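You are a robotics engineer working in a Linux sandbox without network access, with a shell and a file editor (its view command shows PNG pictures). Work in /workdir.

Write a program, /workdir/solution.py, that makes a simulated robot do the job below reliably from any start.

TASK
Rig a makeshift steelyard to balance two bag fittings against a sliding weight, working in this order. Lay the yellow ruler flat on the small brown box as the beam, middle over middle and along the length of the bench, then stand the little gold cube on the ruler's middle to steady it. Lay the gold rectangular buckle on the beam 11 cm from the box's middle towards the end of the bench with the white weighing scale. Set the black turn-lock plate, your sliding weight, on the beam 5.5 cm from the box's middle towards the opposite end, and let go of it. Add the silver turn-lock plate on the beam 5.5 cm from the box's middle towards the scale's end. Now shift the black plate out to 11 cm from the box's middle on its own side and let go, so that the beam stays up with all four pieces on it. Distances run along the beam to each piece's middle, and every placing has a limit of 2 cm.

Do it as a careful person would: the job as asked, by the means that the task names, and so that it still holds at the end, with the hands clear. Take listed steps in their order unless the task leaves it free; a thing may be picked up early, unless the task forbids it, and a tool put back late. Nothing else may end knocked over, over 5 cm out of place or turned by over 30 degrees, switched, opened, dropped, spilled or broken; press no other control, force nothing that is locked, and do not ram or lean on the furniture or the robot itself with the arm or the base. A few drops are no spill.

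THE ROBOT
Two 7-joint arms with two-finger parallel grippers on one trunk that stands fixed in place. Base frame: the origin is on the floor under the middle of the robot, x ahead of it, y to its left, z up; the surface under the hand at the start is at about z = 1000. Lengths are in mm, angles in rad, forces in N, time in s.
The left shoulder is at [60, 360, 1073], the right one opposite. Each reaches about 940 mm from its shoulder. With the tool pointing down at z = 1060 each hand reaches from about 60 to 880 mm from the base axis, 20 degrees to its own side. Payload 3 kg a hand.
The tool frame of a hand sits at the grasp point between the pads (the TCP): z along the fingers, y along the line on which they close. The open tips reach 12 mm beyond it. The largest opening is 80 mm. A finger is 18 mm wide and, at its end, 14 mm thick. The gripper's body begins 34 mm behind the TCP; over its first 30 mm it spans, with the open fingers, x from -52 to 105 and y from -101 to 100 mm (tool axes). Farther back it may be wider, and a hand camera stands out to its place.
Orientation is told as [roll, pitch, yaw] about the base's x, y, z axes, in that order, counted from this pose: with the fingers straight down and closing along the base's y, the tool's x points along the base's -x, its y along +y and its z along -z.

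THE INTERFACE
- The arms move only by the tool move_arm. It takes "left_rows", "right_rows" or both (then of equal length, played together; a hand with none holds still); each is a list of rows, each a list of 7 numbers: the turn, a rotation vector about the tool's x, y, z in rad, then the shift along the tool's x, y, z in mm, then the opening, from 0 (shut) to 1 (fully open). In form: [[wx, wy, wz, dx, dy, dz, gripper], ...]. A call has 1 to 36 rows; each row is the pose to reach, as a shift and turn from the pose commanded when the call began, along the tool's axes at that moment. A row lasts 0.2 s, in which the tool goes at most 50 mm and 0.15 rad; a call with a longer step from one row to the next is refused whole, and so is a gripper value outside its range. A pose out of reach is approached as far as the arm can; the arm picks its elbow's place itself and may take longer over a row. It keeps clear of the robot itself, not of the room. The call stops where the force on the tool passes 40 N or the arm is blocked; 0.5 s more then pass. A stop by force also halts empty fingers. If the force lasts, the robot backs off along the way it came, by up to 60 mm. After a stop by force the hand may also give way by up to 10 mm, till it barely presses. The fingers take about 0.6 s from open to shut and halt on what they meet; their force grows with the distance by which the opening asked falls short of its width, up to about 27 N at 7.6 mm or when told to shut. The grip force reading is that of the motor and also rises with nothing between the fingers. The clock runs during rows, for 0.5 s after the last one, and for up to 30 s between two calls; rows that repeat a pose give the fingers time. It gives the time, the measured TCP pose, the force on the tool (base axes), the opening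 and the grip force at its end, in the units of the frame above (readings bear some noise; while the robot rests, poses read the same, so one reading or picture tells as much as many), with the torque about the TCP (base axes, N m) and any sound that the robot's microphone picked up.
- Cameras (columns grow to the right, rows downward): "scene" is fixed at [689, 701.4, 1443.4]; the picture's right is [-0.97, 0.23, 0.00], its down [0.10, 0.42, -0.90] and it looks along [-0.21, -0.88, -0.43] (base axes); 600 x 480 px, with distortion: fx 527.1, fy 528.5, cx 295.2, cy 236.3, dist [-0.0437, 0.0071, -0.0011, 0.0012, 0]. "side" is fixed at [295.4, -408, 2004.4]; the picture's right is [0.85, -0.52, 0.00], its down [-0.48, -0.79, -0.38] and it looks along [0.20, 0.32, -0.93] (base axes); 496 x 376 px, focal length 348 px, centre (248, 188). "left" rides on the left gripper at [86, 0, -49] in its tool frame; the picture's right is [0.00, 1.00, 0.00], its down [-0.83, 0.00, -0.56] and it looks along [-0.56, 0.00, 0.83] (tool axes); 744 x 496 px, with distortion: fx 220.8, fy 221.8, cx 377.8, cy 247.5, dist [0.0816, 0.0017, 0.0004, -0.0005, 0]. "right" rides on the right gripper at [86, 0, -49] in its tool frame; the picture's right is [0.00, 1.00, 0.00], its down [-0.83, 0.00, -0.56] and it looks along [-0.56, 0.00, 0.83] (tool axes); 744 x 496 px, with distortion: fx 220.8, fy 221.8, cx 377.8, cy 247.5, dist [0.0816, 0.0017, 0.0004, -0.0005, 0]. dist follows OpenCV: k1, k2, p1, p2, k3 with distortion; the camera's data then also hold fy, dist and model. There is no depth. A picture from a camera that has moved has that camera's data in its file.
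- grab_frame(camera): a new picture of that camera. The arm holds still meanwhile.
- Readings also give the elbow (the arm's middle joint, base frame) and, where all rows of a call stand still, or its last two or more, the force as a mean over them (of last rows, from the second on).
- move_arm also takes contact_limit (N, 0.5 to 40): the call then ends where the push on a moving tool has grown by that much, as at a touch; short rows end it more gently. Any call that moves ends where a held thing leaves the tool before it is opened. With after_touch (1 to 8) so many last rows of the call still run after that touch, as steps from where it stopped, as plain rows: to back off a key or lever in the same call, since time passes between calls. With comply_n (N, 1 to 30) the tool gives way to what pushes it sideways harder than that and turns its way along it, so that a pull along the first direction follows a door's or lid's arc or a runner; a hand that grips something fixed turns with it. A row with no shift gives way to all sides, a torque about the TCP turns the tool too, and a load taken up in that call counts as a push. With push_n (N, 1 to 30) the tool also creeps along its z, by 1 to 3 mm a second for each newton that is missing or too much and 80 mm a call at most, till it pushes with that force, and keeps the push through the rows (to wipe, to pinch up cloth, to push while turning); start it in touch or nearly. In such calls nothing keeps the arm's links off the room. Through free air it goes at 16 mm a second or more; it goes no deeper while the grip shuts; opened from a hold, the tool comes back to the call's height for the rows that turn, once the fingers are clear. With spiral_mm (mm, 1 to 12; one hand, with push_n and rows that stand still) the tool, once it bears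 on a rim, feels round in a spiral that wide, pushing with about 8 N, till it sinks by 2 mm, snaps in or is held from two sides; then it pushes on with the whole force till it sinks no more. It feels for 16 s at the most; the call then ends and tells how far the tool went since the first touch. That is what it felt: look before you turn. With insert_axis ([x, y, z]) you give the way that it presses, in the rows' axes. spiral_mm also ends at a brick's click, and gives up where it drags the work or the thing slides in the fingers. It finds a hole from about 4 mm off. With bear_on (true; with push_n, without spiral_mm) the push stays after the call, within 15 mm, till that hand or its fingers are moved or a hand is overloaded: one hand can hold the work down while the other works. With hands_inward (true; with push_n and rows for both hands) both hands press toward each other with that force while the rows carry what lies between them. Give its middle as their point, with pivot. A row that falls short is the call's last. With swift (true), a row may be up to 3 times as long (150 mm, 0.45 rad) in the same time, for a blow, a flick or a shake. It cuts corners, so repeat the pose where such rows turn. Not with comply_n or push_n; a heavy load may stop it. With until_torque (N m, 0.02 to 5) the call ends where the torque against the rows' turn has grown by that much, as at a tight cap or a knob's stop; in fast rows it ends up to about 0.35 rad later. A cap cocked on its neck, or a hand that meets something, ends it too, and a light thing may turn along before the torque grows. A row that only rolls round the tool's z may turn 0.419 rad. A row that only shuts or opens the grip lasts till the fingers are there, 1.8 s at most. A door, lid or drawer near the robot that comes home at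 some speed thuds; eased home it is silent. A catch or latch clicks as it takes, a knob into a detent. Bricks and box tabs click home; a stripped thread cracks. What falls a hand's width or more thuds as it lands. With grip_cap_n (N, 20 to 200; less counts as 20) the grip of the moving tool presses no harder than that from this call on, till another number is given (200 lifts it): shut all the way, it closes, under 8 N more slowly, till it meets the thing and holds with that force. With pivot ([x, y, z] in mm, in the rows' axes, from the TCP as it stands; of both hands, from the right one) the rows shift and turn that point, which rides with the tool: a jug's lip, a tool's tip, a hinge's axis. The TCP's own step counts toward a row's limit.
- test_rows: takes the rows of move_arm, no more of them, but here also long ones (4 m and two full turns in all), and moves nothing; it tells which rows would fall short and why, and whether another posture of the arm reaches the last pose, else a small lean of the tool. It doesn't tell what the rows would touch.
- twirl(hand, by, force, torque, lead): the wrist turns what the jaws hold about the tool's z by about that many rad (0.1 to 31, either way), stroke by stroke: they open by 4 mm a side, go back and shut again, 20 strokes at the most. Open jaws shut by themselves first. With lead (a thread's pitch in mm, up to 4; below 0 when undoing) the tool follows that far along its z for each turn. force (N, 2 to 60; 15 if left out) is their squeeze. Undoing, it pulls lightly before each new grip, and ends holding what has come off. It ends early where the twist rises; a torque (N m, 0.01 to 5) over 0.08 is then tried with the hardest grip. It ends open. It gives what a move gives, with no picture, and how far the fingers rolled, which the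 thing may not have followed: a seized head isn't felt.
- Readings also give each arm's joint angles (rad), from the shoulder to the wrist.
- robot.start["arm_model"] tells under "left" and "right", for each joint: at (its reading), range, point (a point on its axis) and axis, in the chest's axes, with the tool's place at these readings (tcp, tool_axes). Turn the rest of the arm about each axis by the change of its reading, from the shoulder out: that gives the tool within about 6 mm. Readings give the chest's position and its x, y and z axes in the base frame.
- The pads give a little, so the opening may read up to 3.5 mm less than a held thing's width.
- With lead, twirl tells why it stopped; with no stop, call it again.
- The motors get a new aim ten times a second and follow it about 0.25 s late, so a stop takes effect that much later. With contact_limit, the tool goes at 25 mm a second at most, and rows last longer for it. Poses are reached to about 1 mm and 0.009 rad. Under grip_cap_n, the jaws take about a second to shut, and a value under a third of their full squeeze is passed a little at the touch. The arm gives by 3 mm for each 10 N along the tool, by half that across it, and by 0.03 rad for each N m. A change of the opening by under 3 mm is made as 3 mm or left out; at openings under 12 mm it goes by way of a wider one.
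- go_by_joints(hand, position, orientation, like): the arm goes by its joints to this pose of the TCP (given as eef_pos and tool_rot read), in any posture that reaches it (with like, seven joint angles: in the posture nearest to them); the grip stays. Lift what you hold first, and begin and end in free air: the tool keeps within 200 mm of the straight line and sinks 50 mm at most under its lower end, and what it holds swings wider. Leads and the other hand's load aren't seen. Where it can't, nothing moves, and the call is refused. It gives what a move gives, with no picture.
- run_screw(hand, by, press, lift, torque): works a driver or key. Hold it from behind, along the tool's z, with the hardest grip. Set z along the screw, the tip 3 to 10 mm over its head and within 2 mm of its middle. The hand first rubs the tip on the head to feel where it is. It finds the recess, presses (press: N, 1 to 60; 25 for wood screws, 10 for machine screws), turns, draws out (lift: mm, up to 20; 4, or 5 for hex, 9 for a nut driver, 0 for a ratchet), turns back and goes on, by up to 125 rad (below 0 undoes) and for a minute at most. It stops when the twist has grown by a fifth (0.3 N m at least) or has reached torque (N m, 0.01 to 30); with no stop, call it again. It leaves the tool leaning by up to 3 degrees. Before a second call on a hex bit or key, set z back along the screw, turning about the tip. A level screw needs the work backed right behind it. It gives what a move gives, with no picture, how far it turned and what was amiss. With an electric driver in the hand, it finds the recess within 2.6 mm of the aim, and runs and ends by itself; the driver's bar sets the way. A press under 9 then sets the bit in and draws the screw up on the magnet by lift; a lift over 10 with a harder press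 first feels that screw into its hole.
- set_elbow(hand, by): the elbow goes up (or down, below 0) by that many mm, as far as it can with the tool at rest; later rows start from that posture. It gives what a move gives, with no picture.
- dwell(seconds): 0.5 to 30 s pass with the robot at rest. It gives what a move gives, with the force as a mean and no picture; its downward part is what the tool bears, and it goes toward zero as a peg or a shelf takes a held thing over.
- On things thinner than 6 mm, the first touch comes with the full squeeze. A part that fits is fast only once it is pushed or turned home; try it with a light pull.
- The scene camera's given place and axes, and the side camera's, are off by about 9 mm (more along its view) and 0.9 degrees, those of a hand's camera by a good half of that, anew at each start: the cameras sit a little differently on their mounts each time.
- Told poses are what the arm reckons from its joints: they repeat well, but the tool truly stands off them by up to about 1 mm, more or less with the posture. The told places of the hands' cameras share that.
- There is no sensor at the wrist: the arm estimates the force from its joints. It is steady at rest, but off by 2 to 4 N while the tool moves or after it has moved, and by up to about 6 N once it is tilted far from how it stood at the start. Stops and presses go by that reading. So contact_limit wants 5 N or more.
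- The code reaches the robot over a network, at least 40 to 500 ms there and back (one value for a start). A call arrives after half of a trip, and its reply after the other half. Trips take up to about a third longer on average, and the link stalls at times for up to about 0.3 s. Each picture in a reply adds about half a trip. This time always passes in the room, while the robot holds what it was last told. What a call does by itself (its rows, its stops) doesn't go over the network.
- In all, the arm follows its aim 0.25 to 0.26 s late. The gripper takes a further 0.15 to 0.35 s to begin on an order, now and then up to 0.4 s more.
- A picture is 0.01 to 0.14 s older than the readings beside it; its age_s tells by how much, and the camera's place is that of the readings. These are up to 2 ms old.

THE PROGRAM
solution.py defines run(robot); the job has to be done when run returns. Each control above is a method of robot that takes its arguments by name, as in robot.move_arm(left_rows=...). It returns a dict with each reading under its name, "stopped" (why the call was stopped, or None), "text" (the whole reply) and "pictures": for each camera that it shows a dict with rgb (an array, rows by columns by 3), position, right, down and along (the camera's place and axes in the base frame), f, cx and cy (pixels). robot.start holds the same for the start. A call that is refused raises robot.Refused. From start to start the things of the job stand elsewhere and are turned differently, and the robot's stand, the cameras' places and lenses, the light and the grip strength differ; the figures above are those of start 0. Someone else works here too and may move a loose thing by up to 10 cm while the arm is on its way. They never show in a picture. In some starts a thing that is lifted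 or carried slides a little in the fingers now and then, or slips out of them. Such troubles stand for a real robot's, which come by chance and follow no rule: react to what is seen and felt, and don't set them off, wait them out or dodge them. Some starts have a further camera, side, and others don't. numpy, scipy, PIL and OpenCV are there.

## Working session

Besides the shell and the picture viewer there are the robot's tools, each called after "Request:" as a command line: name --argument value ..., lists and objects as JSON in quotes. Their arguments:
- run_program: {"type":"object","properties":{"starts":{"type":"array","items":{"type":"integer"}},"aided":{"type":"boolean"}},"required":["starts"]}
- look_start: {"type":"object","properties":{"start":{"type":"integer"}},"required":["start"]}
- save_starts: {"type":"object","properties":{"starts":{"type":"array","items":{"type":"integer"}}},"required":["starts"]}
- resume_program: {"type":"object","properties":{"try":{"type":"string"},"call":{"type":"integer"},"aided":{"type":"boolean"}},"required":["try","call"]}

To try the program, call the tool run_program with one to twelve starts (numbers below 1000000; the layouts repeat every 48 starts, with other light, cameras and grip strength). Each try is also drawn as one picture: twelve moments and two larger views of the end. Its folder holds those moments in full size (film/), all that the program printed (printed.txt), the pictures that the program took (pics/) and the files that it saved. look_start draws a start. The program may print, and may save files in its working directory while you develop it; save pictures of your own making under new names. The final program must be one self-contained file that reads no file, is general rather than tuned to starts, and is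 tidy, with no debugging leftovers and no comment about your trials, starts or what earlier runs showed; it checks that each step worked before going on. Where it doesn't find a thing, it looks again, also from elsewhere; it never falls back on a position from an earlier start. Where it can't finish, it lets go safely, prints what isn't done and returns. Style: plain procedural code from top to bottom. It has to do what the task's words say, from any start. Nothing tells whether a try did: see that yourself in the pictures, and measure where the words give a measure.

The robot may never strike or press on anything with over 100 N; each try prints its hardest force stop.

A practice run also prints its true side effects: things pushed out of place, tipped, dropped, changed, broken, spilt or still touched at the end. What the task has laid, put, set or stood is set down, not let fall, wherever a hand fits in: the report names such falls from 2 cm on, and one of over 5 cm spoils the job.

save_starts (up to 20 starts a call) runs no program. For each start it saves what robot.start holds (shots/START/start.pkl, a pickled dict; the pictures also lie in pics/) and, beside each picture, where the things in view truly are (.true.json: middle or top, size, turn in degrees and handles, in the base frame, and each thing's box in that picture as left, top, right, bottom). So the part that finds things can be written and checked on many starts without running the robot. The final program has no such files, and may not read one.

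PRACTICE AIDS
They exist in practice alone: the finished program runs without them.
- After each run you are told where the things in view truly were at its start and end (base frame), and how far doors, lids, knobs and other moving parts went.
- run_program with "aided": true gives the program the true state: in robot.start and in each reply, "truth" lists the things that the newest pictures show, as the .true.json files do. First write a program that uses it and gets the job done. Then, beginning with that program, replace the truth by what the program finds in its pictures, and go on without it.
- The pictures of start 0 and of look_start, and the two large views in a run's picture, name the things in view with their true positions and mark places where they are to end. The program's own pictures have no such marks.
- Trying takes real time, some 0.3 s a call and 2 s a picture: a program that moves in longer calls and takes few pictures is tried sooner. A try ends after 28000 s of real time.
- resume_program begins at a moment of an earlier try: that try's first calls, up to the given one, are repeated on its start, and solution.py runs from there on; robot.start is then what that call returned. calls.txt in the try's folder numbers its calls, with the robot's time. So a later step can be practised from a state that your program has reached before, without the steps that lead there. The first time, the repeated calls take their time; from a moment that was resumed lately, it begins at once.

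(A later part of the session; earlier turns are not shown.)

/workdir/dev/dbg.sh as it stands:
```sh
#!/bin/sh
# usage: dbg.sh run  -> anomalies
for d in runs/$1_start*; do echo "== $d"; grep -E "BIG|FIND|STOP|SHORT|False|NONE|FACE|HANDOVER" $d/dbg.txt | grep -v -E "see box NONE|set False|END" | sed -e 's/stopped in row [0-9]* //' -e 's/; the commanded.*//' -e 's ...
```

Request:
run_program --starts '[11,18,24,25,26,27,28,29,30,31,32,33]' --aided true

```text
start 11: the program ran to its end; ended at 325 s after 126 calls; force stops 0; side effects: none; picture: runs/013_start11/film.png
truly, at the start (base frame, mm): ruler middle [618.0, -243.0, 1001.0], turned -90.0 degrees; small brown box middle [570.0, 100.0, 1035.0], turned -90.0 degrees; letter die middle [688.0, -307.0, 1011.0], turned 176.0 degrees; buckle middle [547.0, 354.0, 1002.0], turned -153.0 degrees; turn-lock plate middle [490.0, 350.0, 1008.0], turned -90.0 degrees; turn-lock plate middle [410.0, 110.0, 1008.0], turned -90.0 degrees; order sheet middle [870.0, -170.0, 1000.0], its own corners [[792.0, -335.0, 1000.0], [999.0, -298.0, 1000.0], [948.0, -6.0, 1000.0], [741.0, -42.0, 1000.0]], 100% lying open
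truly, at the end (base frame, mm): ruler middle [568.0, 96.0, 1071.0], turned -91.0 degrees; small brown box middle [570.0, 100.0, 1035.0], turned -90.0 degrees; letter die middle [568.0, 100.0, 1084.0], turned -180.0 degrees; buckle middle [570.0, 212.0, 1075.0], turned -91.0 degrees; turn-lock plate middle [568.0, -10.0, 1081.0], turned -91.0 degrees; turn-lock plate middle [569.0, 154.0, 1081.0], turned -91.0 degrees; parcel tape roll middle [520.0, -650.0, 1072.0], turned 91.0 degrees; parcel tape roll middle [520.0, -650.0, 1024.0], turned 37.0 degrees; parcel tape roll middle [671.0, -621.0, 1072.0], turned -71.0 degrees; parcel tape roll middle [670.0, -621.0, 1024.0], turned -82.0 degrees; lid middle [670.0, -730.0, 1222.0], turned -90.0 degrees
truly, parts that move: counting scale tare key slides from 0 (shut) to 2 (open) mm: -0 at the start, -0 to -0 on the way, -0 at the end; sample key slides from 0 (shut) to 2 (open) mm: -0 at the start, -0 to -0 on the way, -0 at the end; counting scale pan slides from -2 (shut) to 12 (open) mm: 0.5 at the start, 0.5 to 0.5 on the way, 0.5 at the end
Done: the beam is up with all four pieces in their places.

start 18: the program ran to its end; ended at 359 s after 161 calls; force stops 0; side effects: none; picture: runs/013_start18/film.png
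truly, at the start (base frame, mm): ruler middle [478.0, -339.0, 1001.0], turned -90.0 degrees; small brown box middle [570.0, 100.0, 1035.0], turned -90.0 degrees; letter die middle [603.0, -159.0, 1011.0], turned 69.0 degrees; buckle middle [646.0, 157.0, 1002.0], turned 106.0 degrees; turn-lock plate middle [490.0, 350.0, 1008.0], turned -90.0 degrees; turn-lock plate middle [410.0, 110.0, 1008.0], turned -90.0 degrees; order sheet middle [870.0, -170.0, 1000.0], its own corners [[792.0, -335.0, 1000.0], [999.0, -298.0, 1000.0], [948.0, -6.0, 1000.0], [741.0, -42.0, 1000.0]], 100% lying open; counting scale tare key middle [453.0, 638.0, 1050.0], slid to -0.0 (shut 0.0, open 2.0)
truly, at the end (base frame, mm): ruler middle [568.0, 103.0, 1071.0], turned -89.0 degrees; small brown box middle [570.0, 100.0, 1035.0], turned -90.0 degrees; letter die middle [570.0, 98.0, 1084.0], turned 91.0 degrees; buckle middle [565.0, 209.0, 1075.0], turned 91.0 degrees; turn-lock plate middle [568.0, -11.0, 1081.0], turned -90.0 degrees; turn-lock plate middle [567.0, 152.0, 1081.0], turned -89.0 degrees; parcel tape roll middle [520.0, -650.0, 1072.0], turned 91.0 degrees; parcel tape roll middle [520.0, -650.0, 1024.0], turned 37.0 degrees; parcel tape roll middle [671.0, -621.0, 1072.0], turned -71.0 degrees; parcel tape roll middle [670.0, -621.0, 1024.0], turned -82.0 degrees; lid middle [670.0, -730.0, 1222.0], turned -90.0 degrees
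truly, parts that move: counting scale tare key slides from 0 (shut) to 2 (open) mm: -0 at the start, -0 to -0 on the way, -0 at the end; sample key slides from 0 (shut) to 2 (open) mm: -0 at the start, -0 to -0 on the way, -0 at the end; counting scale pan slides from -2 (shut) to 12 (open) mm: 0.5 at the start, 0.5 to 0.5 on the way, 0.5 at the end
Done: the beam is up with all four pieces in their places.

start 24: the program ran to its end; ended at 325 s after 129 calls; force stops 0; side effects: none; picture: runs/013_start24/film.png
truly, at the start (base frame, mm): ruler middle [678.0, -176.0, 1001.0], turned -90.0 degrees; small brown box middle [570.0, 0.0, 1035.0], turned -90.0 degrees; letter die middle [433.0, -178.0, 1011.0], turned -19.0 degrees; buckle middle [669.0, 199.0, 1002.0], turned -127.0 degrees; turn-lock plate middle [490.0, 250.0, 1008.0], turned -90.0 degrees; turn-lock plate middle [410.0, 10.0, 1008.0], turned -90.0 degrees; counting scale tare key middle [453.0, 538.0, 1050.0], slid to -0.0 (shut 0.0, open 2.0); order sheet middle [870.0, -270.0, 1000.0], its own corners [[792.0, -435.0, 1000.0], [999.0, -398.0, 1000.0], [948.0, -106.0, 1000.0], [741.0, -142.0, 1000.0]], 100% lying open; sample key middle [453.0, 566.0, 1050.0], slid to -0.0 (shut 0.0, open 2.0); eyelet box middle [635.0, 650.0, 1170.0], turned -87.0 degrees
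truly, at the end (base frame, mm): ruler middle [567.0, -2.0, 1071.0], turned -90.0 degrees; small brown box middle [570.0, 0.0, 1035.0], turned -90.0 degrees; letter die middle [568.0, 0.0, 1084.0], turned 0.0 degrees; buckle middle [570.0, 111.0, 1075.0], turned -89.0 degrees; turn-lock plate middle [568.0, -112.0, 1081.0], turned -90.0 degrees; turn-lock plate middle [570.0, 55.0, 1081.0], turned -90.0 degrees; eyelet box middle [635.0, 650.0, 1170.0], turned -87.0 degrees; parcel tape roll middle [520.0, -750.0, 1072.0], turned 91.0 degrees; parcel tape roll middle [520.0, -750.0, 1024.0], turned 37.0 degrees
truly, parts that move: counting scale tare key slides from 0 (shut) to 2 (open) mm: -0 at the start, -0 to -0 on the way, -0 at the end; sample key slides from 0 (shut) to 2 (open) mm: -0 at the start, -0 to -0 on the way, -0 at the end; counting scale pan slides from -2 (shut) to 12 (open) mm: 0.5 at the start, 0.5 to 0.5 on the way, 0.5 at the end
Done: the beam is up with all four pieces in their places.

start 25: the program ran to its end; ended at 353 s after 148 calls; force stops 0; side effects: none; picture: runs/013_start25/film.png
truly, at the start (base frame, mm): ruler middle [721.0, -301.0, 1001.0], turned -90.0 degrees; small brown box middle [670.0, 100.0, 1035.0], turned -90.0 degrees; letter die middle [488.0, -161.0, 1011.0], turned 119.0 degrees; buckle middle [556.0, 279.0, 1002.0], turned 96.0 degrees; turn-lock plate middle [590.0, 350.0, 1008.0], turned -90.0 degrees; turn-lock plate middle [510.0, 110.0, 1008.0], turned -90.0 degrees; counting scale tare key middle [553.0, 638.0, 1050.0], slid to -0.0 (shut 0.0, open 2.0); sample key middle [553.0, 666.0, 1050.0], slid to -0.0 (shut 0.0, open 2.0)
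truly, at the end (base frame, mm): ruler middle [671.0, 100.0, 1071.0], turned -91.0 degrees; small brown box middle [670.0, 100.0, 1035.0], turned -90.0 degrees; letter die middle [672.0, 99.0, 1084.0], turned 179.0 degrees; buckle middle [673.0, 210.0, 1075.0], turned 89.0 degrees; turn-lock plate middle [671.0, -9.0, 1081.0], turned -91.0 degrees; turn-lock plate middle [674.0, 156.0, 1081.0], turned -91.0 degrees; counting scale tare key middle [553.0, 638.0, 1050.0], slid to -0.0 (shut 0.0, open 2.0); sample key middle [553.0, 666.0, 1050.0], slid to -0.0 (shut 0.0, open 2.0); parcel tape roll middle [620.0, -650.0, 1072.0], turned 91.0 degrees; parcel tape roll middle [620.0, -650.0, 1024.0], turned 37.0 degrees
truly, parts that move: counting scale tare key slides from 0 (shut) to 2 (open) mm: -0 at the start, -0 to -0 on the way, -0 at the end; sample key slides from 0 (shut) to 2 (open) mm: -0 at the start, -0 to -0 on the way, -0 at the end; counting scale pan slides from -2 (shut) to 12 (open) mm: 0.5 at the start, 0.5 to 0.5 on the way, 0.5 at the end
Done: the beam is up with all four pieces in their places.

start 26: the program ran to its end; ended at 313 s after 141 calls; force stops 0; side effects: none; picture: runs/013_start26/film.png
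truly, at the start (base frame, mm): ruler middle [510.0, -340.0, 1001.0], turned -90.0 degrees; small brown box middle [670.0, 50.0, 1035.0], turned -90.0 degrees; letter die middle [495.0, -95.0, 1011.0], turned -91.0 degrees; buckle middle [658.0, 211.0, 1002.0], turned 11.0 degrees; turn-lock plate middle [590.0, 300.0, 1008.0], turned -90.0 degrees; turn-lock plate middle [510.0, 60.0, 1008.0], turned -90.0 degrees; order sheet middle [970.0, -220.0, 1000.0], its own corners [[892.0, -385.0, 1000.0], [1099.0, -348.0, 1000.0], [1048.0, -56.0, 1000.0], [841.0, -92.0, 1000.0]], 100% lying open; counting scale tare key middle [553.0, 588.0, 1050.0], slid to -0.0 (shut 0.0, open 2.0)
truly, at the end (base frame, mm): ruler middle [670.0, 51.0, 1071.0], turned -90.0 degrees; small brown box middle [670.0, 50.0, 1035.0], turned -90.0 degrees; letter die middle [671.0, 50.0, 1084.0], turned -90.0 degrees; buckle middle [670.0, 160.0, 1075.0], turned -90.0 degrees; turn-lock plate middle [673.0, -60.0, 1081.0], turned -90.0 degrees; turn-lock plate middle [670.0, 106.0, 1081.0], turned -90.0 degrees; parcel tape roll middle [620.0, -700.0, 1072.0], turned 91.0 degrees; parcel tape roll middle [620.0, -700.0, 1024.0], turned 37.0 degrees
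truly, parts that move: counting scale tare key slides from 0 (shut) to 2 (open) mm: -0 at the start, -0 to -0 on the way, -0 at the end; sample key slides from 0 (shut) to 2 (open) mm: -0 at the start, -0 to -0 on the way, -0 at the end; counting scale pan slides from -2 (shut) to 12 (open) mm: 0.5 at the start, 0.5 to 0.5 on the way, 0.5 at the end
Done: the beam is up with all four pieces in their places.

start 27: the program ran to its end; ended at 394 s after 173 calls; force stops 0; side effects: none; picture: runs/013_start27/film.png
truly, at the start (base frame, mm): ruler middle [586.0, -412.0, 1001.0], turned -90.0 degrees; small brown box middle [720.0, 50.0, 1035.0], turned -90.0 degrees; letter die middle [805.0, -162.0, 1011.0], turned -163.0 degrees; buckle middle [739.0, 144.0, 1002.0], turned 101.0 degrees; turn-lock plate middle [640.0, 300.0, 1008.0], turned -90.0 degrees; turn-lock plate middle [560.0, 60.0, 1008.0], turned -90.0 degrees; counting scale tare key middle [603.0, 588.0, 1050.0], slid to -0.0 (shut 0.0, open 2.0); sample key middle [603.0, 616.0, 1050.0], slid to -0.0 (shut 0.0, open 2.0)
truly, at the end (base frame, mm): ruler middle [718.0, 49.0, 1071.0], turned 90.0 degrees; small brown box middle [720.0, 50.0, 1035.0], turned -90.0 degrees; letter die middle [718.0, 50.0, 1084.0], turned -89.0 degrees; buckle middle [716.0, 160.0, 1075.0], turned 90.0 degrees; turn-lock plate middle [719.0, -60.0, 1081.0], turned -89.0 degrees; turn-lock plate middle [720.0, 107.0, 1081.0], turned -89.0 degrees; counting scale tare key middle [603.0, 588.0, 1050.0], slid to -0.0 (shut 0.0, open 2.0); sample key middle [603.0, 616.0, 1050.0], slid to -0.0 (shut 0.0, open 2.0); parcel tape roll middle [670.0, -700.0, 1072.0], turned 91.0 degrees
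truly, parts that move: counting scale tare key slides from 0 (shut) to 2 (open) mm: -0 at the start, -0 to -0 on the way, -0 at the end; sample key slides from 0 (shut) to 2 (open) mm: -0 at the start, -0 to -0 on the way, -0 at the end; counting scale pan slides from -2 (shut) to 12 (open) mm: 0.5 at the start, 0.5 to 0.5 on the way, 0.5 at the end
Done: the beam is up with all four pieces in their places.

start 28: the program ran to its end; ended at 649 s after 311 calls; force stops 0; side effects: none; picture: runs/013_start28/film.png
truly, at the start (base frame, mm): ruler middle [481.0, -135.0, 1001.0], turned -90.0 degrees; small brown box middle [570.0, -100.0, 1035.0], turned -90.0 degrees; letter die middle [416.0, -181.0, 1011.0], turned -161.0 degrees; buckle middle [644.0, 139.0, 1002.0], turned 177.0 degrees; turn-lock plate middle [490.0, 150.0, 1008.0], turned -90.0 degrees; turn-lock plate middle [410.0, -90.0, 1008.0], turned -90.0 degrees; counting scale tare key middle [453.0, 438.0, 1050.0], slid to -0.0 (shut 0.0, open 2.0); eyelet box middle [635.0, 550.0, 1170.0], turned -87.0 degrees; sample key middle [453.0, 466.0, 1050.0], slid to -0.0 (shut 0.0, open 2.0); zip stop box middle [635.0, 550.0, 1126.0], turned -93.0 degrees; order sheet middle [870.0, -370.0, 1000.0], its own corners [[792.0, -535.0, 1000.0], [999.0, -498.0, 1000.0], [948.0, -206.0, 1000.0], [741.0, -242.0, 1000.0]], 100% lying open; counting scale pan middle [608.0, 570.0, 1099.0], slid to 0.5 (shut -2.0, open 12.0)
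truly, at the end (base frame, mm): ruler middle [568.0, -101.0, 1071.0], turned -90.0 degrees; small brown box middle [570.0, -100.0, 1035.0], turned -90.0 degrees; letter die middle [567.0, -100.0, 1084.0], turned -89.0 degrees; buckle middle [567.0, 10.0, 1075.0], turned 90.0 degrees; turn-lock plate middle [569.0, -210.0, 1081.0], turned -90.0 degrees; turn-lock plate middle [567.0, -44.0, 1081.0], turned -89.0 degrees; zip stop box middle [635.0, 550.0, 1126.0], turned -93.0 degrees; counting scale pan middle [608.0, 570.0, 1099.0], slid to 0.5 (shut -2.0, open 12.0); counting scale middle [580.0, 570.0, 1040.0], turned -90.0 degrees
truly, parts that move: counting scale tare key slides from 0 (shut) to 2 (open) mm: -0 at the start, -0 to -0 on the way, -0 at the end; sample key slides from 0 (shut) to 2 (open) mm: -0 at the start, -0 to -0 on the way, -0 at the end; counting scale pan slides from -2 (shut) to 12 (open) mm: 0.5 at the start, 0.5 to 0.5 on the way, 0.5 at the end
Done: the beam is up with all four pieces in their places.

start 29: the program ran to its end; ended at 463 s after 215 calls; force stops 0; side effects: none; picture: runs/013_start29/film.png
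truly, at the start (base frame, mm): ruler middle [389.0, -231.0, 1001.0], turned -90.0 degrees; small brown box middle [570.0, 0.0, 1035.0], turned -90.0 degrees; letter die middle [702.0, -52.0, 1011.0], turned 147.0 degrees; buckle middle [611.0, 256.0, 1002.0], turned -34.0 degrees; turn-lock plate middle [490.0, 250.0, 1008.0], turned -90.0 degrees; turn-lock plate middle [410.0, 10.0, 1008.0], turned -90.0 degrees; eyelet box middle [635.0, 650.0, 1170.0], turned -87.0 degrees; zip stop box middle [635.0, 650.0, 1126.0], turned -93.0 degrees; order sheet middle [870.0, -270.0, 1000.0], its own corners [[792.0, -435.0, 1000.0], [999.0, -398.0, 1000.0], [948.0, -106.0, 1000.0], [741.0, -142.0, 1000.0]], 100% lying open; counting scale pan middle [608.0, 670.0, 1099.0], slid to 0.5 (shut -2.0, open 12.0)
truly, at the end (base frame, mm): ruler middle [569.0, -4.0, 1071.0], turned -90.0 degrees; small brown box middle [570.0, 0.0, 1035.0], turned -90.0 degrees; letter die middle [571.0, 0.0, 1084.0], turned 1.0 degrees; buckle middle [570.0, 109.0, 1075.0], turned -90.0 degrees; turn-lock plate middle [570.0, -111.0, 1081.0], turned -89.0 degrees; turn-lock plate middle [572.0, 55.0, 1081.0], turned -90.0 degrees; eyelet box middle [635.0, 650.0, 1170.0], turned -87.0 degrees; counting scale middle [580.0, 670.0, 1040.0], turned -90.0 degrees; parcel tape roll middle [520.0, -750.0, 1072.0], turned 91.0 degrees; parcel tape roll middle [520.0, -750.0, 1024.0], turned 37.0 degrees
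truly, parts that move: counting scale pan slides from -2 (shut) to 12 (open) mm: 0.5 at the start, 0.5 to 0.5 on the way, 0.5 at the end; counting scale tare key slides from 0 (shut) to 2 (open) mm: -0 at the start, -0 to -0 on the way, -0 at the end; sample key slides from 0 (shut) to 2 (open) mm: -0 at the start, -0 to -0 on the way, -0 at the end
Done: the beam is up with all four pieces in their places.

start 30: the program ran to its end; ended at 257 s after 115 calls; force stops 0; side effects: none; picture: runs/013_start30/film.png
truly, at the start (base frame, mm): ruler middle [519.0, -390.0, 1001.0], turned -90.0 degrees; small brown box middle [670.0, 0.0, 1035.0], turned -90.0 degrees; letter die middle [646.0, -287.0, 1011.0], turned -62.0 degrees; buckle middle [523.0, 173.0, 1002.0], turned -20.0 degrees; turn-lock plate middle [590.0, 250.0, 1008.0], turned -90.0 degrees; turn-lock plate middle [510.0, 10.0, 1008.0], turned -90.0 degrees; counting scale tare key middle [553.0, 538.0, 1050.0], slid to -0.0 (shut 0.0, open 2.0); sample key middle [553.0, 566.0, 1050.0], slid to -0.0 (shut 0.0, open 2.0); eyelet box middle [735.0, 650.0, 1170.0], turned -87.0 degrees; zip stop box middle [735.0, 650.0, 1126.0], turned -93.0 degrees; counting scale pan middle [708.0, 670.0, 1099.0], slid to 0.5 (shut -2.0, open 12.0)
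truly, at the end (base frame, mm): ruler middle [671.0, 0.0, 1071.0], turned 89.0 degrees; small brown box middle [670.0, 0.0, 1035.0], turned -90.0 degrees; letter die middle [671.0, 1.0, 1084.0], turned -1.0 degrees; buckle middle [673.0, 114.0, 1075.0], turned -91.0 degrees; turn-lock plate middle [671.0, -111.0, 1081.0], turned -91.0 degrees; turn-lock plate middle [674.0, 58.0, 1081.0], turned -91.0 degrees; counting scale tare key middle [553.0, 538.0, 1050.0], slid to -0.0 (shut 0.0, open 2.0); sample key middle [553.0, 566.0, 1050.0], slid to -0.0 (shut 0.0, open 2.0); eyelet box middle [735.0, 650.0, 1170.0], turned -87.0 degrees; zip stop box middle [735.0, 650.0, 1126.0], turned -93.0 degrees; counting scale pan middle [708.0, 670.0, 1099.0], slid to 0.5 (shut -2.0, open 12.0)
truly, parts that move: counting scale tare key slides from 0 (shut) to 2 (open) mm: -0 at the start, -0 to -0 on the way, -0 at the end; sample key slides from 0 (shut) to 2 (open) mm: -0 at the start, -0 to -0 on the way, -0 at the end; counting scale pan slides from -2 (shut) to 12 (open) mm: 0.5 at the start, 0.5 to 0.5 on the way, 0.5 at the end
Done: the beam is up with all four pieces in their places.

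start 31: the program ran to its end; ended at 267 s after 118 calls; force stops 0; side effects: none; picture: runs/013_start31/film.png
truly, at the start (base frame, mm): ruler middle [597.0, -22.0, 1001.0], turned -90.0 degrees; small brown box middle [670.0, 50.0, 1035.0], turned -90.0 degrees; letter die middle [567.0, -237.0, 1011.0], turned 74.0 degrees; buckle middle [500.0, 181.0, 1002.0], turned -118.0 degrees; turn-lock plate middle [590.0, 300.0, 1008.0], turned -90.0 degrees; turn-lock plate middle [510.0, 60.0, 1008.0], turned -90.0 degrees; counting scale tare key middle [553.0, 588.0, 1050.0], slid to -0.0 (shut 0.0, open 2.0); sample key middle [553.0, 616.0, 1050.0], slid to -0.0 (shut 0.0, open 2.0); eyelet box middle [735.0, 700.0, 1170.0], turned -87.0 degrees; zip stop box middle [735.0, 700.0, 1126.0], turned -93.0 degrees; order sheet middle [970.0, -220.0, 1000.0], its own corners [[892.0, -385.0, 1000.0], [1099.0, -348.0, 1000.0], [1048.0, -56.0, 1000.0], [841.0, -92.0, 1000.0]], 100% lying open
truly, at the end (base frame, mm): ruler middle [668.0, 51.0, 1071.0], turned -90.0 degrees; small brown box middle [670.0, 50.0, 1035.0], turned -90.0 degrees; letter die middle [664.0, 51.0, 1084.0], turned 91.0 degrees; buckle middle [670.0, 160.0, 1075.0], turned -91.0 degrees; turn-lock plate middle [667.0, -63.0, 1081.0], turned -90.0 degrees; turn-lock plate middle [668.0, 107.0, 1081.0], turned -90.0 degrees; sample key middle [553.0, 616.0, 1050.0], slid to -0.0 (shut 0.0, open 2.0); parcel tape roll middle [620.0, -700.0, 1072.0], turned 91.0 degrees; parcel tape roll middle [620.0, -700.0, 1024.0], turned 37.0 degrees
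truly, parts that move: counting scale tare key slides from 0 (shut) to 2 (open) mm: -0 at the start, -0 to -0 on the way, -0 at the end; sample key slides from 0 (shut) to 2 (open) mm: -0 at the start, -0 to -0 on the way, -0 at the end; counting scale pan slides from -2 (shut) to 12 (open) mm: 0.5 at the start, 0.5 to 0.5 on the way, 0.5 at the end
Done: the beam is up with all four pieces in their places.

start 32: the program ran to its end; ended at 315 s after 135 calls; force stops 0; side effects: none; picture: runs/013_start32/film.png
truly, at the start (base frame, mm): ruler middle [766.0, -465.0, 1001.0], turned -90.0 degrees; small brown box middle [720.0, -50.0, 1035.0], turned -90.0 degrees; letter die middle [542.0, -207.0, 1011.0], turned 49.0 degrees; buckle middle [530.0, -132.0, 1002.0], turned 115.0 degrees; turn-lock plate middle [640.0, 200.0, 1008.0], turned -90.0 degrees; turn-lock plate middle [560.0, -40.0, 1008.0], turned -90.0 degrees; counting scale tare key middle [603.0, 488.0, 1050.0], slid to -0.0 (shut 0.0, open 2.0); sample key middle [603.0, 516.0, 1050.0], slid to -0.0 (shut 0.0, open 2.0)
truly, at the end (base frame, mm): ruler middle [720.0, -56.0, 1071.0], turned 90.0 degrees; small brown box middle [720.0, -50.0, 1035.0], turned -90.0 degrees; letter die middle [723.0, -49.0, 1084.0], turned 90.0 degrees; buckle middle [723.0, 61.0, 1075.0], turned 90.0 degrees; turn-lock plate middle [719.0, -163.0, 1081.0], turned -90.0 degrees; turn-lock plate middle [723.0, 7.0, 1081.0], turned -90.0 degrees
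truly, parts that move: counting scale tare key slides from 0 (shut) to 2 (open) mm: -0 at the start, -0 to -0 on the way, -0 at the end; sample key slides from 0 (shut) to 2 (open) mm: -0 at the start, -0 to -0 on the way, -0 at the end; counting scale pan slides from -2 (shut) to 12 (open) mm: 0.5 at the start, 0.5 to 0.5 on the way, 0.5 at the end
Done: the beam is up with all four pieces in their places.

start 33: the program ran to its end; ended at 299 s after 139 calls; force stops 0; side effects: none; picture: runs/013_start33/film.png
truly, at the start (base frame, mm): ruler middle [499.0, -236.0, 1001.0], turned -90.0 degrees; small brown box middle [670.0, -50.0, 1035.0], turned -90.0 degrees; letter die middle [753.0, -238.0, 1011.0], turned -163.0 degrees; buckle middle [669.0, 242.0, 1002.0], turned 126.0 degrees; turn-lock plate middle [590.0, 200.0, 1008.0], turned -90.0 degrees; turn-lock plate middle [510.0, -40.0, 1008.0], turned -90.0 degrees; counting scale tare key middle [553.0, 488.0, 1050.0], slid to -0.0 (shut 0.0, open 2.0); sample key middle [553.0, 516.0, 1050.0], slid to -0.0 (shut 0.0, open 2.0); eyelet box middle [735.0, 600.0, 1170.0], turned -87.0 degrees; zip stop box middle [735.0, 600.0, 1126.0], turned -93.0 degrees
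truly, at the end (base frame, mm): ruler middle [671.0, -53.0, 1071.0], turned -90.0 degrees; small brown box middle [670.0, -50.0, 1035.0], turned -90.0 degrees; letter die middle [671.0, -50.0, 1084.0], turned -90.0 degrees; buckle middle [673.0, 61.0, 1075.0], turned 90.0 degrees; turn-lock plate middle [669.0, -161.0, 1081.0], turned -90.0 degrees; turn-lock plate middle [670.0, 6.0, 1081.0], turned -90.0 degrees; counting scale pan middle [708.0, 620.0, 1099.0], slid to 0.5 (shut -2.0, open 12.0); counting scale middle [680.0, 620.0, 1040.0], turned -90.0 degrees
truly, parts that move: counting scale tare key slides from 0 (shut) to 2 (open) mm: -0 at the start, -0 to -0 on the way, -0 at the end; sample key slides from 0 (shut) to 2 (open) mm: -0 at the start, -0 to -0 on the way, -0 at the end; counting scale pan slides from -2 (shut) to 12 (open) mm: 0.5 at the start, 0.5 to 0.5 on the way, 0.5 at the end
Done: the beam is up with all four pieces in their places.
```

```bash
cd /workdir; dev/dbg.sh 013
```

```text
== runs/013_start11
 121.0 #11 see ruler NONE 
 227.7 #22 see black plate NONE 
 266.9 #25 see silver plate NONE 
 298.7 #28 see black plate NONE 
== runs/013_start18
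  survey:  ruler (480 -346 1000 y88) err 2 -7 0 a-1 BIG
 75.0 #9 see ruler (478 -333 1000 y88) err 0 6 0 a-2 BIG fit 0.66 0.5s
 77.8 pick True w 33.2 h 0.3 ruler (478 -346 1000 y88) err 0 -7 0 a-2 BIG
77.8 SLIP
 82.1 FIND ruler [ 478. -346. 1036.] true [ 476 -340 1000 0]
 97.5 FACE True ruler (476 -344 1000 y86) err 0 -4 0 a-1
 111.5 #14 see ruler NONE 
 111.5 stays_put ruler False
 115.0 pick False w 51.1 ruler (476 -344 1000 y86) err 71 -25 0 a-2 BIG
 115.0 FIND ruler [ 476. -344. 1000.] true [ 405 -319 1000 0]
 130.3 FACE True ruler (404 -323 1000 y87) err -1 -4 0 a-1
188.7 SLIP
 196.4 FIND cube [ 505. 98. 1097.] true [ 469 97 1000 0]
 206.4 FACE True cube (470 95 1000 y89) err 1 -2 0 a-1
 250.9 #33 see buckle NONE 
 338.3 #42 see black plate NONE 
== runs/013_start24
 80.7 #9 see ruler (678 -169 1000 y90) err 0 7 0 a0 BIG fit 0.62 0.9s
85.3 SLIP
 90.5 FIND ruler [ 673. -92. 1072.] true [ 673 -125 1000 0]
 105.9 FACE True ruler (675 -125 1000 y90) err 2 0 0 a0
 121.9 #14 see ruler (674 -114 1000 y90) err 1 11 0 a0 BIG fit 0.60 0.4s
== runs/013_start25
 75.9 #9 see ruler NONE 
 135.6 stays_put cube False
 135.6 pick False w 39.9 cube (487 -104 1000 y31) err 1 1 0 a0
 135.6 FIND cube [ 487. -104. 1000.] true [ 486 -105 1000 0]
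164.7 SLIP
 169.5 FIND cube [ 484. -105. 1040.] true [ 483 -104 1000 0]
 185.4 FACE True cube (485 -104 1000 y30) err 2 0 0 a-1
 259.1 #28 see black plate NONE 
 328.4 #34 see black plate NONE 
== runs/013_start26
 109.2 #11 see ruler (510 -334 1000 y89) err 0 6 0 a0 BIG fit 0.63 0.8s
 199.1 #22 see black plate NONE 
 229.8 #25 see silver plate NONE 
== runs/013_start27
 117.4 #11 see ruler NONE 
 264.4 #22 see black plate NONE 
 300.8 #25 see silver plate NONE 
 385.9 TRAVEL SHORT right [ 6.7940e+02 4.3600e+01 1.1544e+03 1.0000e-02 -0.0000e+00] [ 683.69 41.96 1155. 0. 0. ]
== runs/013_start28
 176.5 #20 see black plate NONE 
 176.5 stays_put black plate False
 180.2 pick False w 23.8 black plate (490 149 1000 y90) err -35 58 0 a12 BIG
 180.2 FIND black plate [ 490. 149. 1000.] true [ 525 91 1000 0]
 201.8 TRAVEL SHORT right [5.2510e+02 1.0760e+02 1.0823e+03 1.4100e+00 2.5000e-01] [5.27240e+02 1.07630e+02 1.07888e+03 1.40000e+0
 201.8 pick False w 23.2 black plate (525 92 1000 y80) err 0 1 0 a1
 201.8 FIND black plate [ 525. 92. 1000.] true [ 525 91 1000 0]
 209.0 TRAVEL SHORT right [4.9750e+02 9.1400e+01 1.2034e+03 1.0000e-02 0.0000e+00] [ 499.65 92.23 1200. 0. 0. ]
 214.6 TRAVEL SHORT right [4.9700e+02 9.0800e+01 1.1357e+03 1.0000e-02 0.0000e+00] [ 498.74 91.14 1132. 0. 0. ]
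 224.0 TRAVEL SHORT right [5.2590e+02 1.1090e+02 1.0817e+03 1.3900e+00 3.4000e-01] [5.28000e+02 1.11200e+02 1.07774e+03 1.39000e+0
 224.0 pick False w 23.6 black plate (524 91 1000 y79) err -1 0 0 a1
 224.0 FIND black plate [ 524. 91. 1000.] true [ 525 91 1000 0]
 231.2 TRAVEL SHORT right [4.9740e+02 9.0500e+01 1.2036e+03 1.0000e-02 0.0000e+00] [ 499.31 90.92 1200. 0. 0. ]
 246.1 TRAVEL SHORT right [5.2530e+02 1.1120e+02 1.0813e+03 1.3900e+00 3.4000e-01] [5.27540e+02 1.10890e+02 1.07774e+03 1.39000e+0
 246.1 pick False w 23.8 black plate (524 91 1000 y79) err -1 0 0 a1
 246.1 FIND black plate [ 524. 91. 1000.] true [ 525 91 1000 0]
 253.5 TRAVEL SHORT right [ 4.9650e+02 8.9200e+01 1.2034e+03 1.0000e-02 -0.0000e+00] [ 498.89 90.61 1200. 0. 0. ]
 259.0 TRAVEL SHORT right [ 4.9640e+02 9.0200e+01 1.1353e+03 1.0000e-02 -0.0000e+00] [ 498.78 90.82 1132. 0. 0. ]
 268.4 TRAVEL SHORT right [5.2590e+02 1.1120e+02 1.0815e+03 1.3900e+00 3.4000e-01] [5.27790e+02 1.10950e+02 1.07774e+03 1.39000e+0
 268.4 pick False w 23.8 black plate (524 91 1000 y79) err -1 0 0 a1
 268.4 FIND black plate [ 524. 91. 1000.] true [ 525 91 1000 0]
 304.7 pick False w 23.4 black plate (525 92 1000 y79) err 0 1 0 a1
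 304.7 FIND black plate [ 525. 92. 1000.] true [ 525 91 1000 0]
 312.0 TRAVEL SHORT right [ 4.9730e+02 9.1300e+01 1.2032e+03 1.0000e-02 -0.0000e+00] [ 499.69 91.95 1200. 0. 0. ]
 317.4 TRAVEL SHORT right [ 4.9650e+02 9.0200e+01 1.1354e+03 1.0000e-02 -0.0000e+00] [ 498.76 90.52 1132. 0. 0. ]
 326.8 TRAVEL SHORT right [5.2590e+02 1.1130e+02 1.0814e+03 1.4000e+00 3.4000e-01] [5.27770e+02 1.11140e+02 1.07774e+03 1.39000e+0
 326.8 pick False w 23.6 black plate (524 91 1000 y79) err -1 0 0 a1
 326.8 FIND black plate [ 524. 91. 1000.] true [ 525 91 1000 0]
 333.9 TRAVEL SHORT right [ 4.9650e+02 8.9400e+01 1.2033e+03 1.0000e-02 -0.0000e+00] [ 499.12 90.86 1200. 0. 0. ]
 339.2 TRAVEL SHORT right [ 4.9580e+02 9.0200e+01 1.1352e+03 1.0000e-02 -0.0000e+00] [ 498.4 90.7 1132. 0. 0. ]
 362.4 pick False w 23.2 black plate (525 92 1000 y79) err 0 1 0 a1
 362.4 FIND black plate [ 525. 92. 1000.] true [ 525 91 1000 0]
 369.8 TRAVEL SHORT right [4.9710e+02 9.0900e+01 1.2035e+03 1.0000e-02 0.0000e+00] [ 499.6 92.11 1200. 0. 0. ]
 375.2 TRAVEL SHORT right [4.9670e+02 8.9800e+01 1.1356e+03 1.0000e-02 0.0000e+00] [ 498.51 90.75 1132. 0. 0. ]
 384.5 TRAVEL SHORT right [5.2570e+02 1.1110e+02 1.0815e+03 1.3900e+00 3.4000e-01] [5.28040e+02 1.11310e+02 1.07774e+03 1.39000e+0
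 384.5 pick False w 23.9 black plate (524 91 1000 y79) err -1 0 0 a1
 384.5 FIND black plate [ 524. 91. 1000.] true [ 525 91 1000 0]
 397.2 TRAVEL SHORT right [ 4.9640e+02 9.0000e+01 1.1354e+03 1.0000e-02 -0.0000e+00] [ 498.8 90.4 1132. 0. 0. ]
 420.4 pick False w 23.2 black plate (524 91 1000 y79) err -1 0 0 a1
 420.4 FIND black plate [ 524. 91. 1000.] true [ 525 91 1000 0]
 427.6 TRAVEL SHORT right [ 4.9690e+02 8.9400e+01 1.2033e+03 1.0000e-02 -0.0000e+00] [ 499.28 90.48 1200. 0. 0. ]
 433.0 TRAVEL SHORT right [ 4.9680e+02 8.9700e+01 1.1355e+03 1.0000e-02 -0.0000e+00] [ 498.92 90.32 1132. 0. 0. ]
 442.3 TRAVEL SHORT right [5.2560e+02 1.1060e+02 1.0814e+03 1.3900e+00 3.4000e-01] [5.27860e+02 1.10930e+02 1.07774e+03 1.39000e+0
 442.3 pick False w 23.6 black plate (524 91 1000 y79) err -1 0 0 a0
 442.3 FIND black plate [ 524. 91. 1000.] true [ 525 91 1000 0]
 449.6 TRAVEL SHORT right [ 496.7 90.3 1203.5 0. 0. ] [ 499.09 90.67 1200. 0. 0. ]
 454.9 TRAVEL SHORT right [ 496. 90.5 1135. 0. 0. ] [ 498.63 91.3 1132. 0. 0. ]
 464.6 TRAVEL SHORT right [5.2520e+02 1.1100e+02 1.0812e+03 1.3900e+00 3.4000e-01] [5.27940e+02 1.11060e+02 1.07774e+03 1.39000e+0
 464.6 pick False w 23.9 black plate (524 91 1000 y79) err -1 0 0 a1
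 464.6 FIND black plate [ 524. 91. 1000.] true [ 525 91 1000 0]
 471.8 TRAVEL SHORT right [ 4.9640e+02 8.9900e+01 1.2028e+03 1.0000e-02 -0.0000e+00] [ 499.24 90.79 1200. 0. 0. ]
 486.5 TRAVEL SHORT right [5.2520e+02 1.1110e+02 1.0815e+03 1.3900e+00 3.4000e-01] [5.27940e+02 1.11150e+02 1.07774e+03 1.39000e+0
 486.5 pick False w 23.6 black plate (524 91 1000 y79) err -1 0 0 a0
 486.5 FIND black plate [ 524. 91. 1000.] true [ 525 91 1000 0]
 493.8 TRAVEL SHORT right [ 4.9710e+02 8.9900e+01 1.2034e+03 1.0000e-02 -0.0000e+00] [ 499.18 90.89 1200. 0. 0. ]
 499.1 TRAVEL SHORT right [ 4.9670e+02 9.0200e+01 1.1355e+03 1.0000e-02 -0.0000e+00] [ 498.7 90.7 1132. 0. 0. ]
 508.8 TRAVEL SHORT right [5.2530e+02 1.1140e+02 1.0811e+03 1.4000e+00 3.4000e-01] [5.27760e+02 1.11060e+02 1.07774e+03 1.39000e+0
 508.8 pick False w 23.8 black plate (524 91 1000 y79) err -1 0 0 a1
 508.8 FIND black plate [ 524. 91. 1000.] true [ 525 91 1000 0]
 516.0 TRAVEL SHORT right [ 4.9700e+02 8.9000e+01 1.2031e+03 1.0000e-02 -0.0000e+00] [ 499.13 90.77 1200. 0. 0. ]
 607.3 release silver plate (568 -44 1078 y90) err 0 0 6 a-1 BIG ruler tilt 1.0
== runs/013_start29
 70.6 #9 see ruler (389 -224 1000 y90) err 0 7 0 a0 BIG fit 0.62 2.2s
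145.2 SLIP
 151.2 FIND buckle [ 523. 166. 1096.] true [ 520 168 1000 0]
 154.3 #18 see buckle NONE 
 159.9 #19 see buckle NONE 
 167.4 #20 see buckle NONE 
 207.8 #25 see buckle NONE 
246.6 SLIP
 250.6 FIND black plate [ 489. 248. 1043.] true [ 488 251 1000 0]
277.4 SLIP
 282.9 FIND black plate [ 475. 55. 1092.] true [ 478 91 1000 0]
306.2 SLIP
 310.2 FIND black plate [ 478. 91. 1043.] true [ 477 91 1000 0]
 328.2 #43 see black plate (484 91 1000 y88) err 7 0 0 a1 BIG fit 0.41 0.4s
330.5 SLIP
 334.5 FIND black plate [ 478. 90. 1043.] true [ 477 90 1000 0]
 378.7 #51 see silver plate NONE 
382.1 SLIP
 386.8 FIND silver plate [ 496. 56. 1101.] true [ 464 51 1000 0]
 407.2 stays_put silver plate False
== runs/013_start30
 162.6 #20 see black plate NONE 
== runs/013_start31
 209.5 #23 see silver plate NONE 
== runs/013_start32
 63.5 #8 see ruler (766 -471 1000 y89) err 0 -6 0 a0 BIG fit 0.68 3.2s
 73.2 #9 see ruler (766 -480 1000 y89) err 0 -15 0 a0 BIG fit 0.53 2.8s
== runs/013_start33
135.4 SLIP
 139.6 FIND buckle [ 619. 149. 1066.] true [ 638 186 1000 0]
```

```bash
cd /workdir && cat build.sh && wc -l dev/p*.py && cat dev/p1_head.py
```

```text
#!/bin/sh
cd /workdir; cat dev/p1_head.py dev/p2_vision.py dev/p3_plan.py dev/p4_move.py dev/p5_job.py > dev/clean.py
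if [ "$1" = clean ]; then cp dev/clean.py solution.py; else cat dev/clean.py $1 dev/p9_debug.py > solution.py; fi
python -c "import solution" && wc -l solution.py
  145 dev/p1_head.py
  304 dev/p2_vision.py
  237 dev/p3_plan.py
  120 dev/p4_move.py
  331 dev/p5_job.py
    6 dev/p8_test.py
   56 dev/p9_debug.py
   20 dev/pads.py
   37 dev/pads2.py
   20 dev/plantest.py
   23 dev/plantest2.py
 1299 total
"""Rig a steelyard: a ruler on a box, a cube on its middle, two fittings and a sliding weight.

Lengths are in mm and angles in rad, in the robot's base frame.
A thing's place is [x, y, z, yaw, pitch, roll] of the middle of its foot; yaw follows its long side.
A tool pose is [x, y, z, yaw, lean]; the lean is a turn about the line on which the fingers close.
"""
import itertools

import cv2
import numpy as np
from scipy.spatial.transform import Rotation

QUARTER = np.pi / 2
HANDS = ("left", "right")

# The job: each thing and its distance from the box's middle, positive towards the scale.
STEPS = (("ruler", 0), ("cube", 0), ("buckle", 110), ("black plate", -55),
         ("silver plate", 55), ("black plate", -110))
PLATES = ("black plate", "silver plate")
PIECES = ("cube", "buckle") + PLATES

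# The things: length, width and height.
SIZE = {"box": (80, 70, 70), "ruler": (313, 34, 3), "cube": (22, 22, 22), "buckle": (45, 37, 5),
        "black plate": (42, 28, 17), "silver plate": (42, 28, 17)}

# Their shapes as blocks (lowest and highest corner), where one block is not enough.
PLATE_SHAPE = (((-20.4, -13.2, 0.3), (20.4, 13.2, 3.3)), ((-9.6, -1.9, 16), (9.6, 1.9, 16.5)))
SHAPE = {"black plate": PLATE_SHAPE, "silver plate": PLATE_SHAPE,
         "buckle": (((-17, 14.8, 1.5), (17, 17.8, 3.5)), ((-17, -17.8, 1.5), (17, -14.8, 3.5)),
                    ((18.9, -13, 1.5), (21.9, 13, 3.5)), ((-21.9, -13, 1.5), (-18.9, 13, 3.5)),
                    ((-17, -1, 3), (17, 1, 4.3)))}

# Their colours as bounds on yellowness, log(G G / R B), and redness, log(R / G); both are 0 for white.
COLOURLESS = ((-0.23, -0.2), (0.12, 0.14))
TINT = {"bench": ((-0.13, 0.07), (0.05, 0.6)), "box": ((0.02, 0.0), (0.32, 0.45)),
        "ruler": ((0.12, -0.1), (9, 0.22)), "cube": ((0.22, 0.13), (9, 9)), "buckle": ((0.14, 0.09), (9, 9)),
        "black plate": COLOURLESS, "silver plate": COLOURLESS, "scale": ((-0.1, -0.1), (0.1, 0.05))}
LEAST_FIT = 0.36    # of a shape's edges to a picture's, for a thing to count as seen
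LEAST_MARKING = 0.008    # for a face to count as printed or lettered
MAP_CORNER, MAP_STEP, MAP_SHAPE = (150, -1000), 4, (250, 500)

# Ways to hold each thing: the tool's yaw against its long side in degrees, the width between the
# pads (None for a grip askew, only good for a move on the bench), the finger tips' height over
# its foot, the largest lean in degrees, the offsets from its middle, and a cost.
PLATE_GRIPS = (((0,), 5.5, 7, 45, (0, -6, 6), 0), ((90,), 20, 7, 45, (0,), 15),
               ((-25, 25, -50, 50), None, 9, 45, (0,), 50))
GRIPS = {"ruler": (((0,), 33, 0, 15, (0, -20, 20, -40, 40, -60, 60, -80, 80, -100, 100), 0),),
         "cube": (((0, 90), 22, 4, 45, (0, -6, 6), 0), ((0, 90), 22, 13, 45, (0, -6, 6), 15),
                  ((22, 45, 68, 112, 135, 158), None, 12, 45, (0,), 50)),
         "buckle": (((0,), 36, 0, 45, (0, -10, 10), 0), ((90,), 44, 0, 45, (0, -8, 8), 3),
                    ((22, 45, 68, 112, 135, 158), None, 0, 40, (0,), 50)),
         "black plate": PLATE_GRIPS, "silver plate": PLATE_GRIPS}
ROLL = 1.22    # how far the cube is tipped to settle on its next face

# The hand without its fingers, as blocks in the tool's axes (lowest and highest corner).
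HAND_BLOCKS = (((-24, -102, -70), (24, 102, -34)), ((-33, -102, -112), (33, 102, -70)),
               ((-53, -19, -92), (-24, 19, -46)), ((70, -18, -88), (106, 18, -47)),
               ((33, -8, -106), (70, 8, -72)), ((-48, -48, -240), (48, 48, -112)))
PADS = (((-8.7, 40.2, -6), (8.5, 49.5, 9.2)), ((-8.7, -49.5, -6), (8.5, -40.2, 9.2)))  # dark, when open
TIP, FINGER_HALF_WIDTH, FULL_OPENING = 12.0, 9.0, 80.0
SHOULDER = {"left": np.array([60.0, 360.0, 1073.0]), "right": np.array([60.0, -360.0, 1073.0])}
OUTWARD = {"left": 1, "right": -1}
ARM_LENGTH, WRIST_BACK, WRIST_OFFSET, ARM_RADIUS = 719.0, 207.0, 88.0, 62.0
LAST_JOINT, LEAST_SPARE = (-3.45, 1.90), 4.0

# Where the left hand waits, and from where else it looks over the bench; the right hand mirrors it.
LOOKOUTS = ((400, 400, 1260, 0, 0.15), (640, 370, 1250, 0, 0.1), (640, 100, 1230, 0, 0.1), (440, 100, 1230, 0, 0.1))

robot = None
state = {}    # latest readings, each hand's aim and opening, the bench's height and direction
places = {}   # where each thing was last seen


class Stuck(Exception):
    """The job cannot be carried on."""


# ---------------------------------------------------------------- geometry

def heading(angle):
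    return np.array([np.cos(angle), np.sin(angle), 0.0])


def nearest_angle(angle, to, period=2 * np.pi):
    return to + (angle - to + period / 2) % period - period / 2


def turn_z(angle):
    c, s = np.cos(angle), np.sin(angle)
    return np.array([[c, -s, 0], [s, c, 0], [0, 0, 1.0]])


def axes_of(place):
    return Rotation.from_euler("ZYX", place[..., 3:]).as_matrix()


def tool_axes(pose):
    c, s = np.cos(pose[4]), np.sin(pose[4])
    return turn_z(pose[3]) @ np.array([[-c, 0, -s], [0, 1, 0], [s, 0, -c]])


def shifted(pose, by):
    return np.r_[pose[:3] + by, pose[3:]]


def backed_off(pose, by):
    return shifted(pose, -by * tool_axes(pose)[:, 2])


def skin(blocks, spacing=7.0):
    """Points spread over the faces of some blocks."""
    points = []
    for low, high in blocks:
        ticks = [np.linspace(a, b, int(np.ceil((b - a) / spacing)) + 1) for a, b in zip(low, high)]
        grid = np.stack(np.meshgrid(*ticks), -1).reshape(-1, 3)
        points.append(grid[(np.isclose(grid, low) | np.isclose(grid, high)).any(1)])
    return np.vstack(points)


def finger_blocks(opening):
    gap = opening / 2
    return [((-x, min(s * gap, s * (gap + y)), z0), (x, max(s * gap, s * (gap + y)), z1))
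            for s in (-1, 1) for x, y, z0, z1 in ((9, 14, -6, TIP), (11, 26, -34, -6))]


def block_of(name):
    length, width, height = SIZE[name]
    return (-length / 2, -width / 2, 0), (length / 2, width / 2, height)


def shape_of(name):
    return np.array(SHAPE.get(name, [block_of(name)]), float)


def distance_to(points, place, size):
    """Distance of each point from a block that stands at a place; below 0 inside it."""
    local = (points - place[:3]) @ axes_of(place) - [0, 0, size[2] / 2]
    beyond = np.abs(local) - np.array(size) / 2
    return np.linalg.norm(np.maximum(beyond, 0), axis=-1) + np.minimum(beyond.max(-1), 0)


HAND_SKIN = skin(HAND_BLOCKS)
OPEN_HAND_SKIN = np.vstack([HAND_SKIN, skin(finger_blocks(FULL_OPENING))])
```

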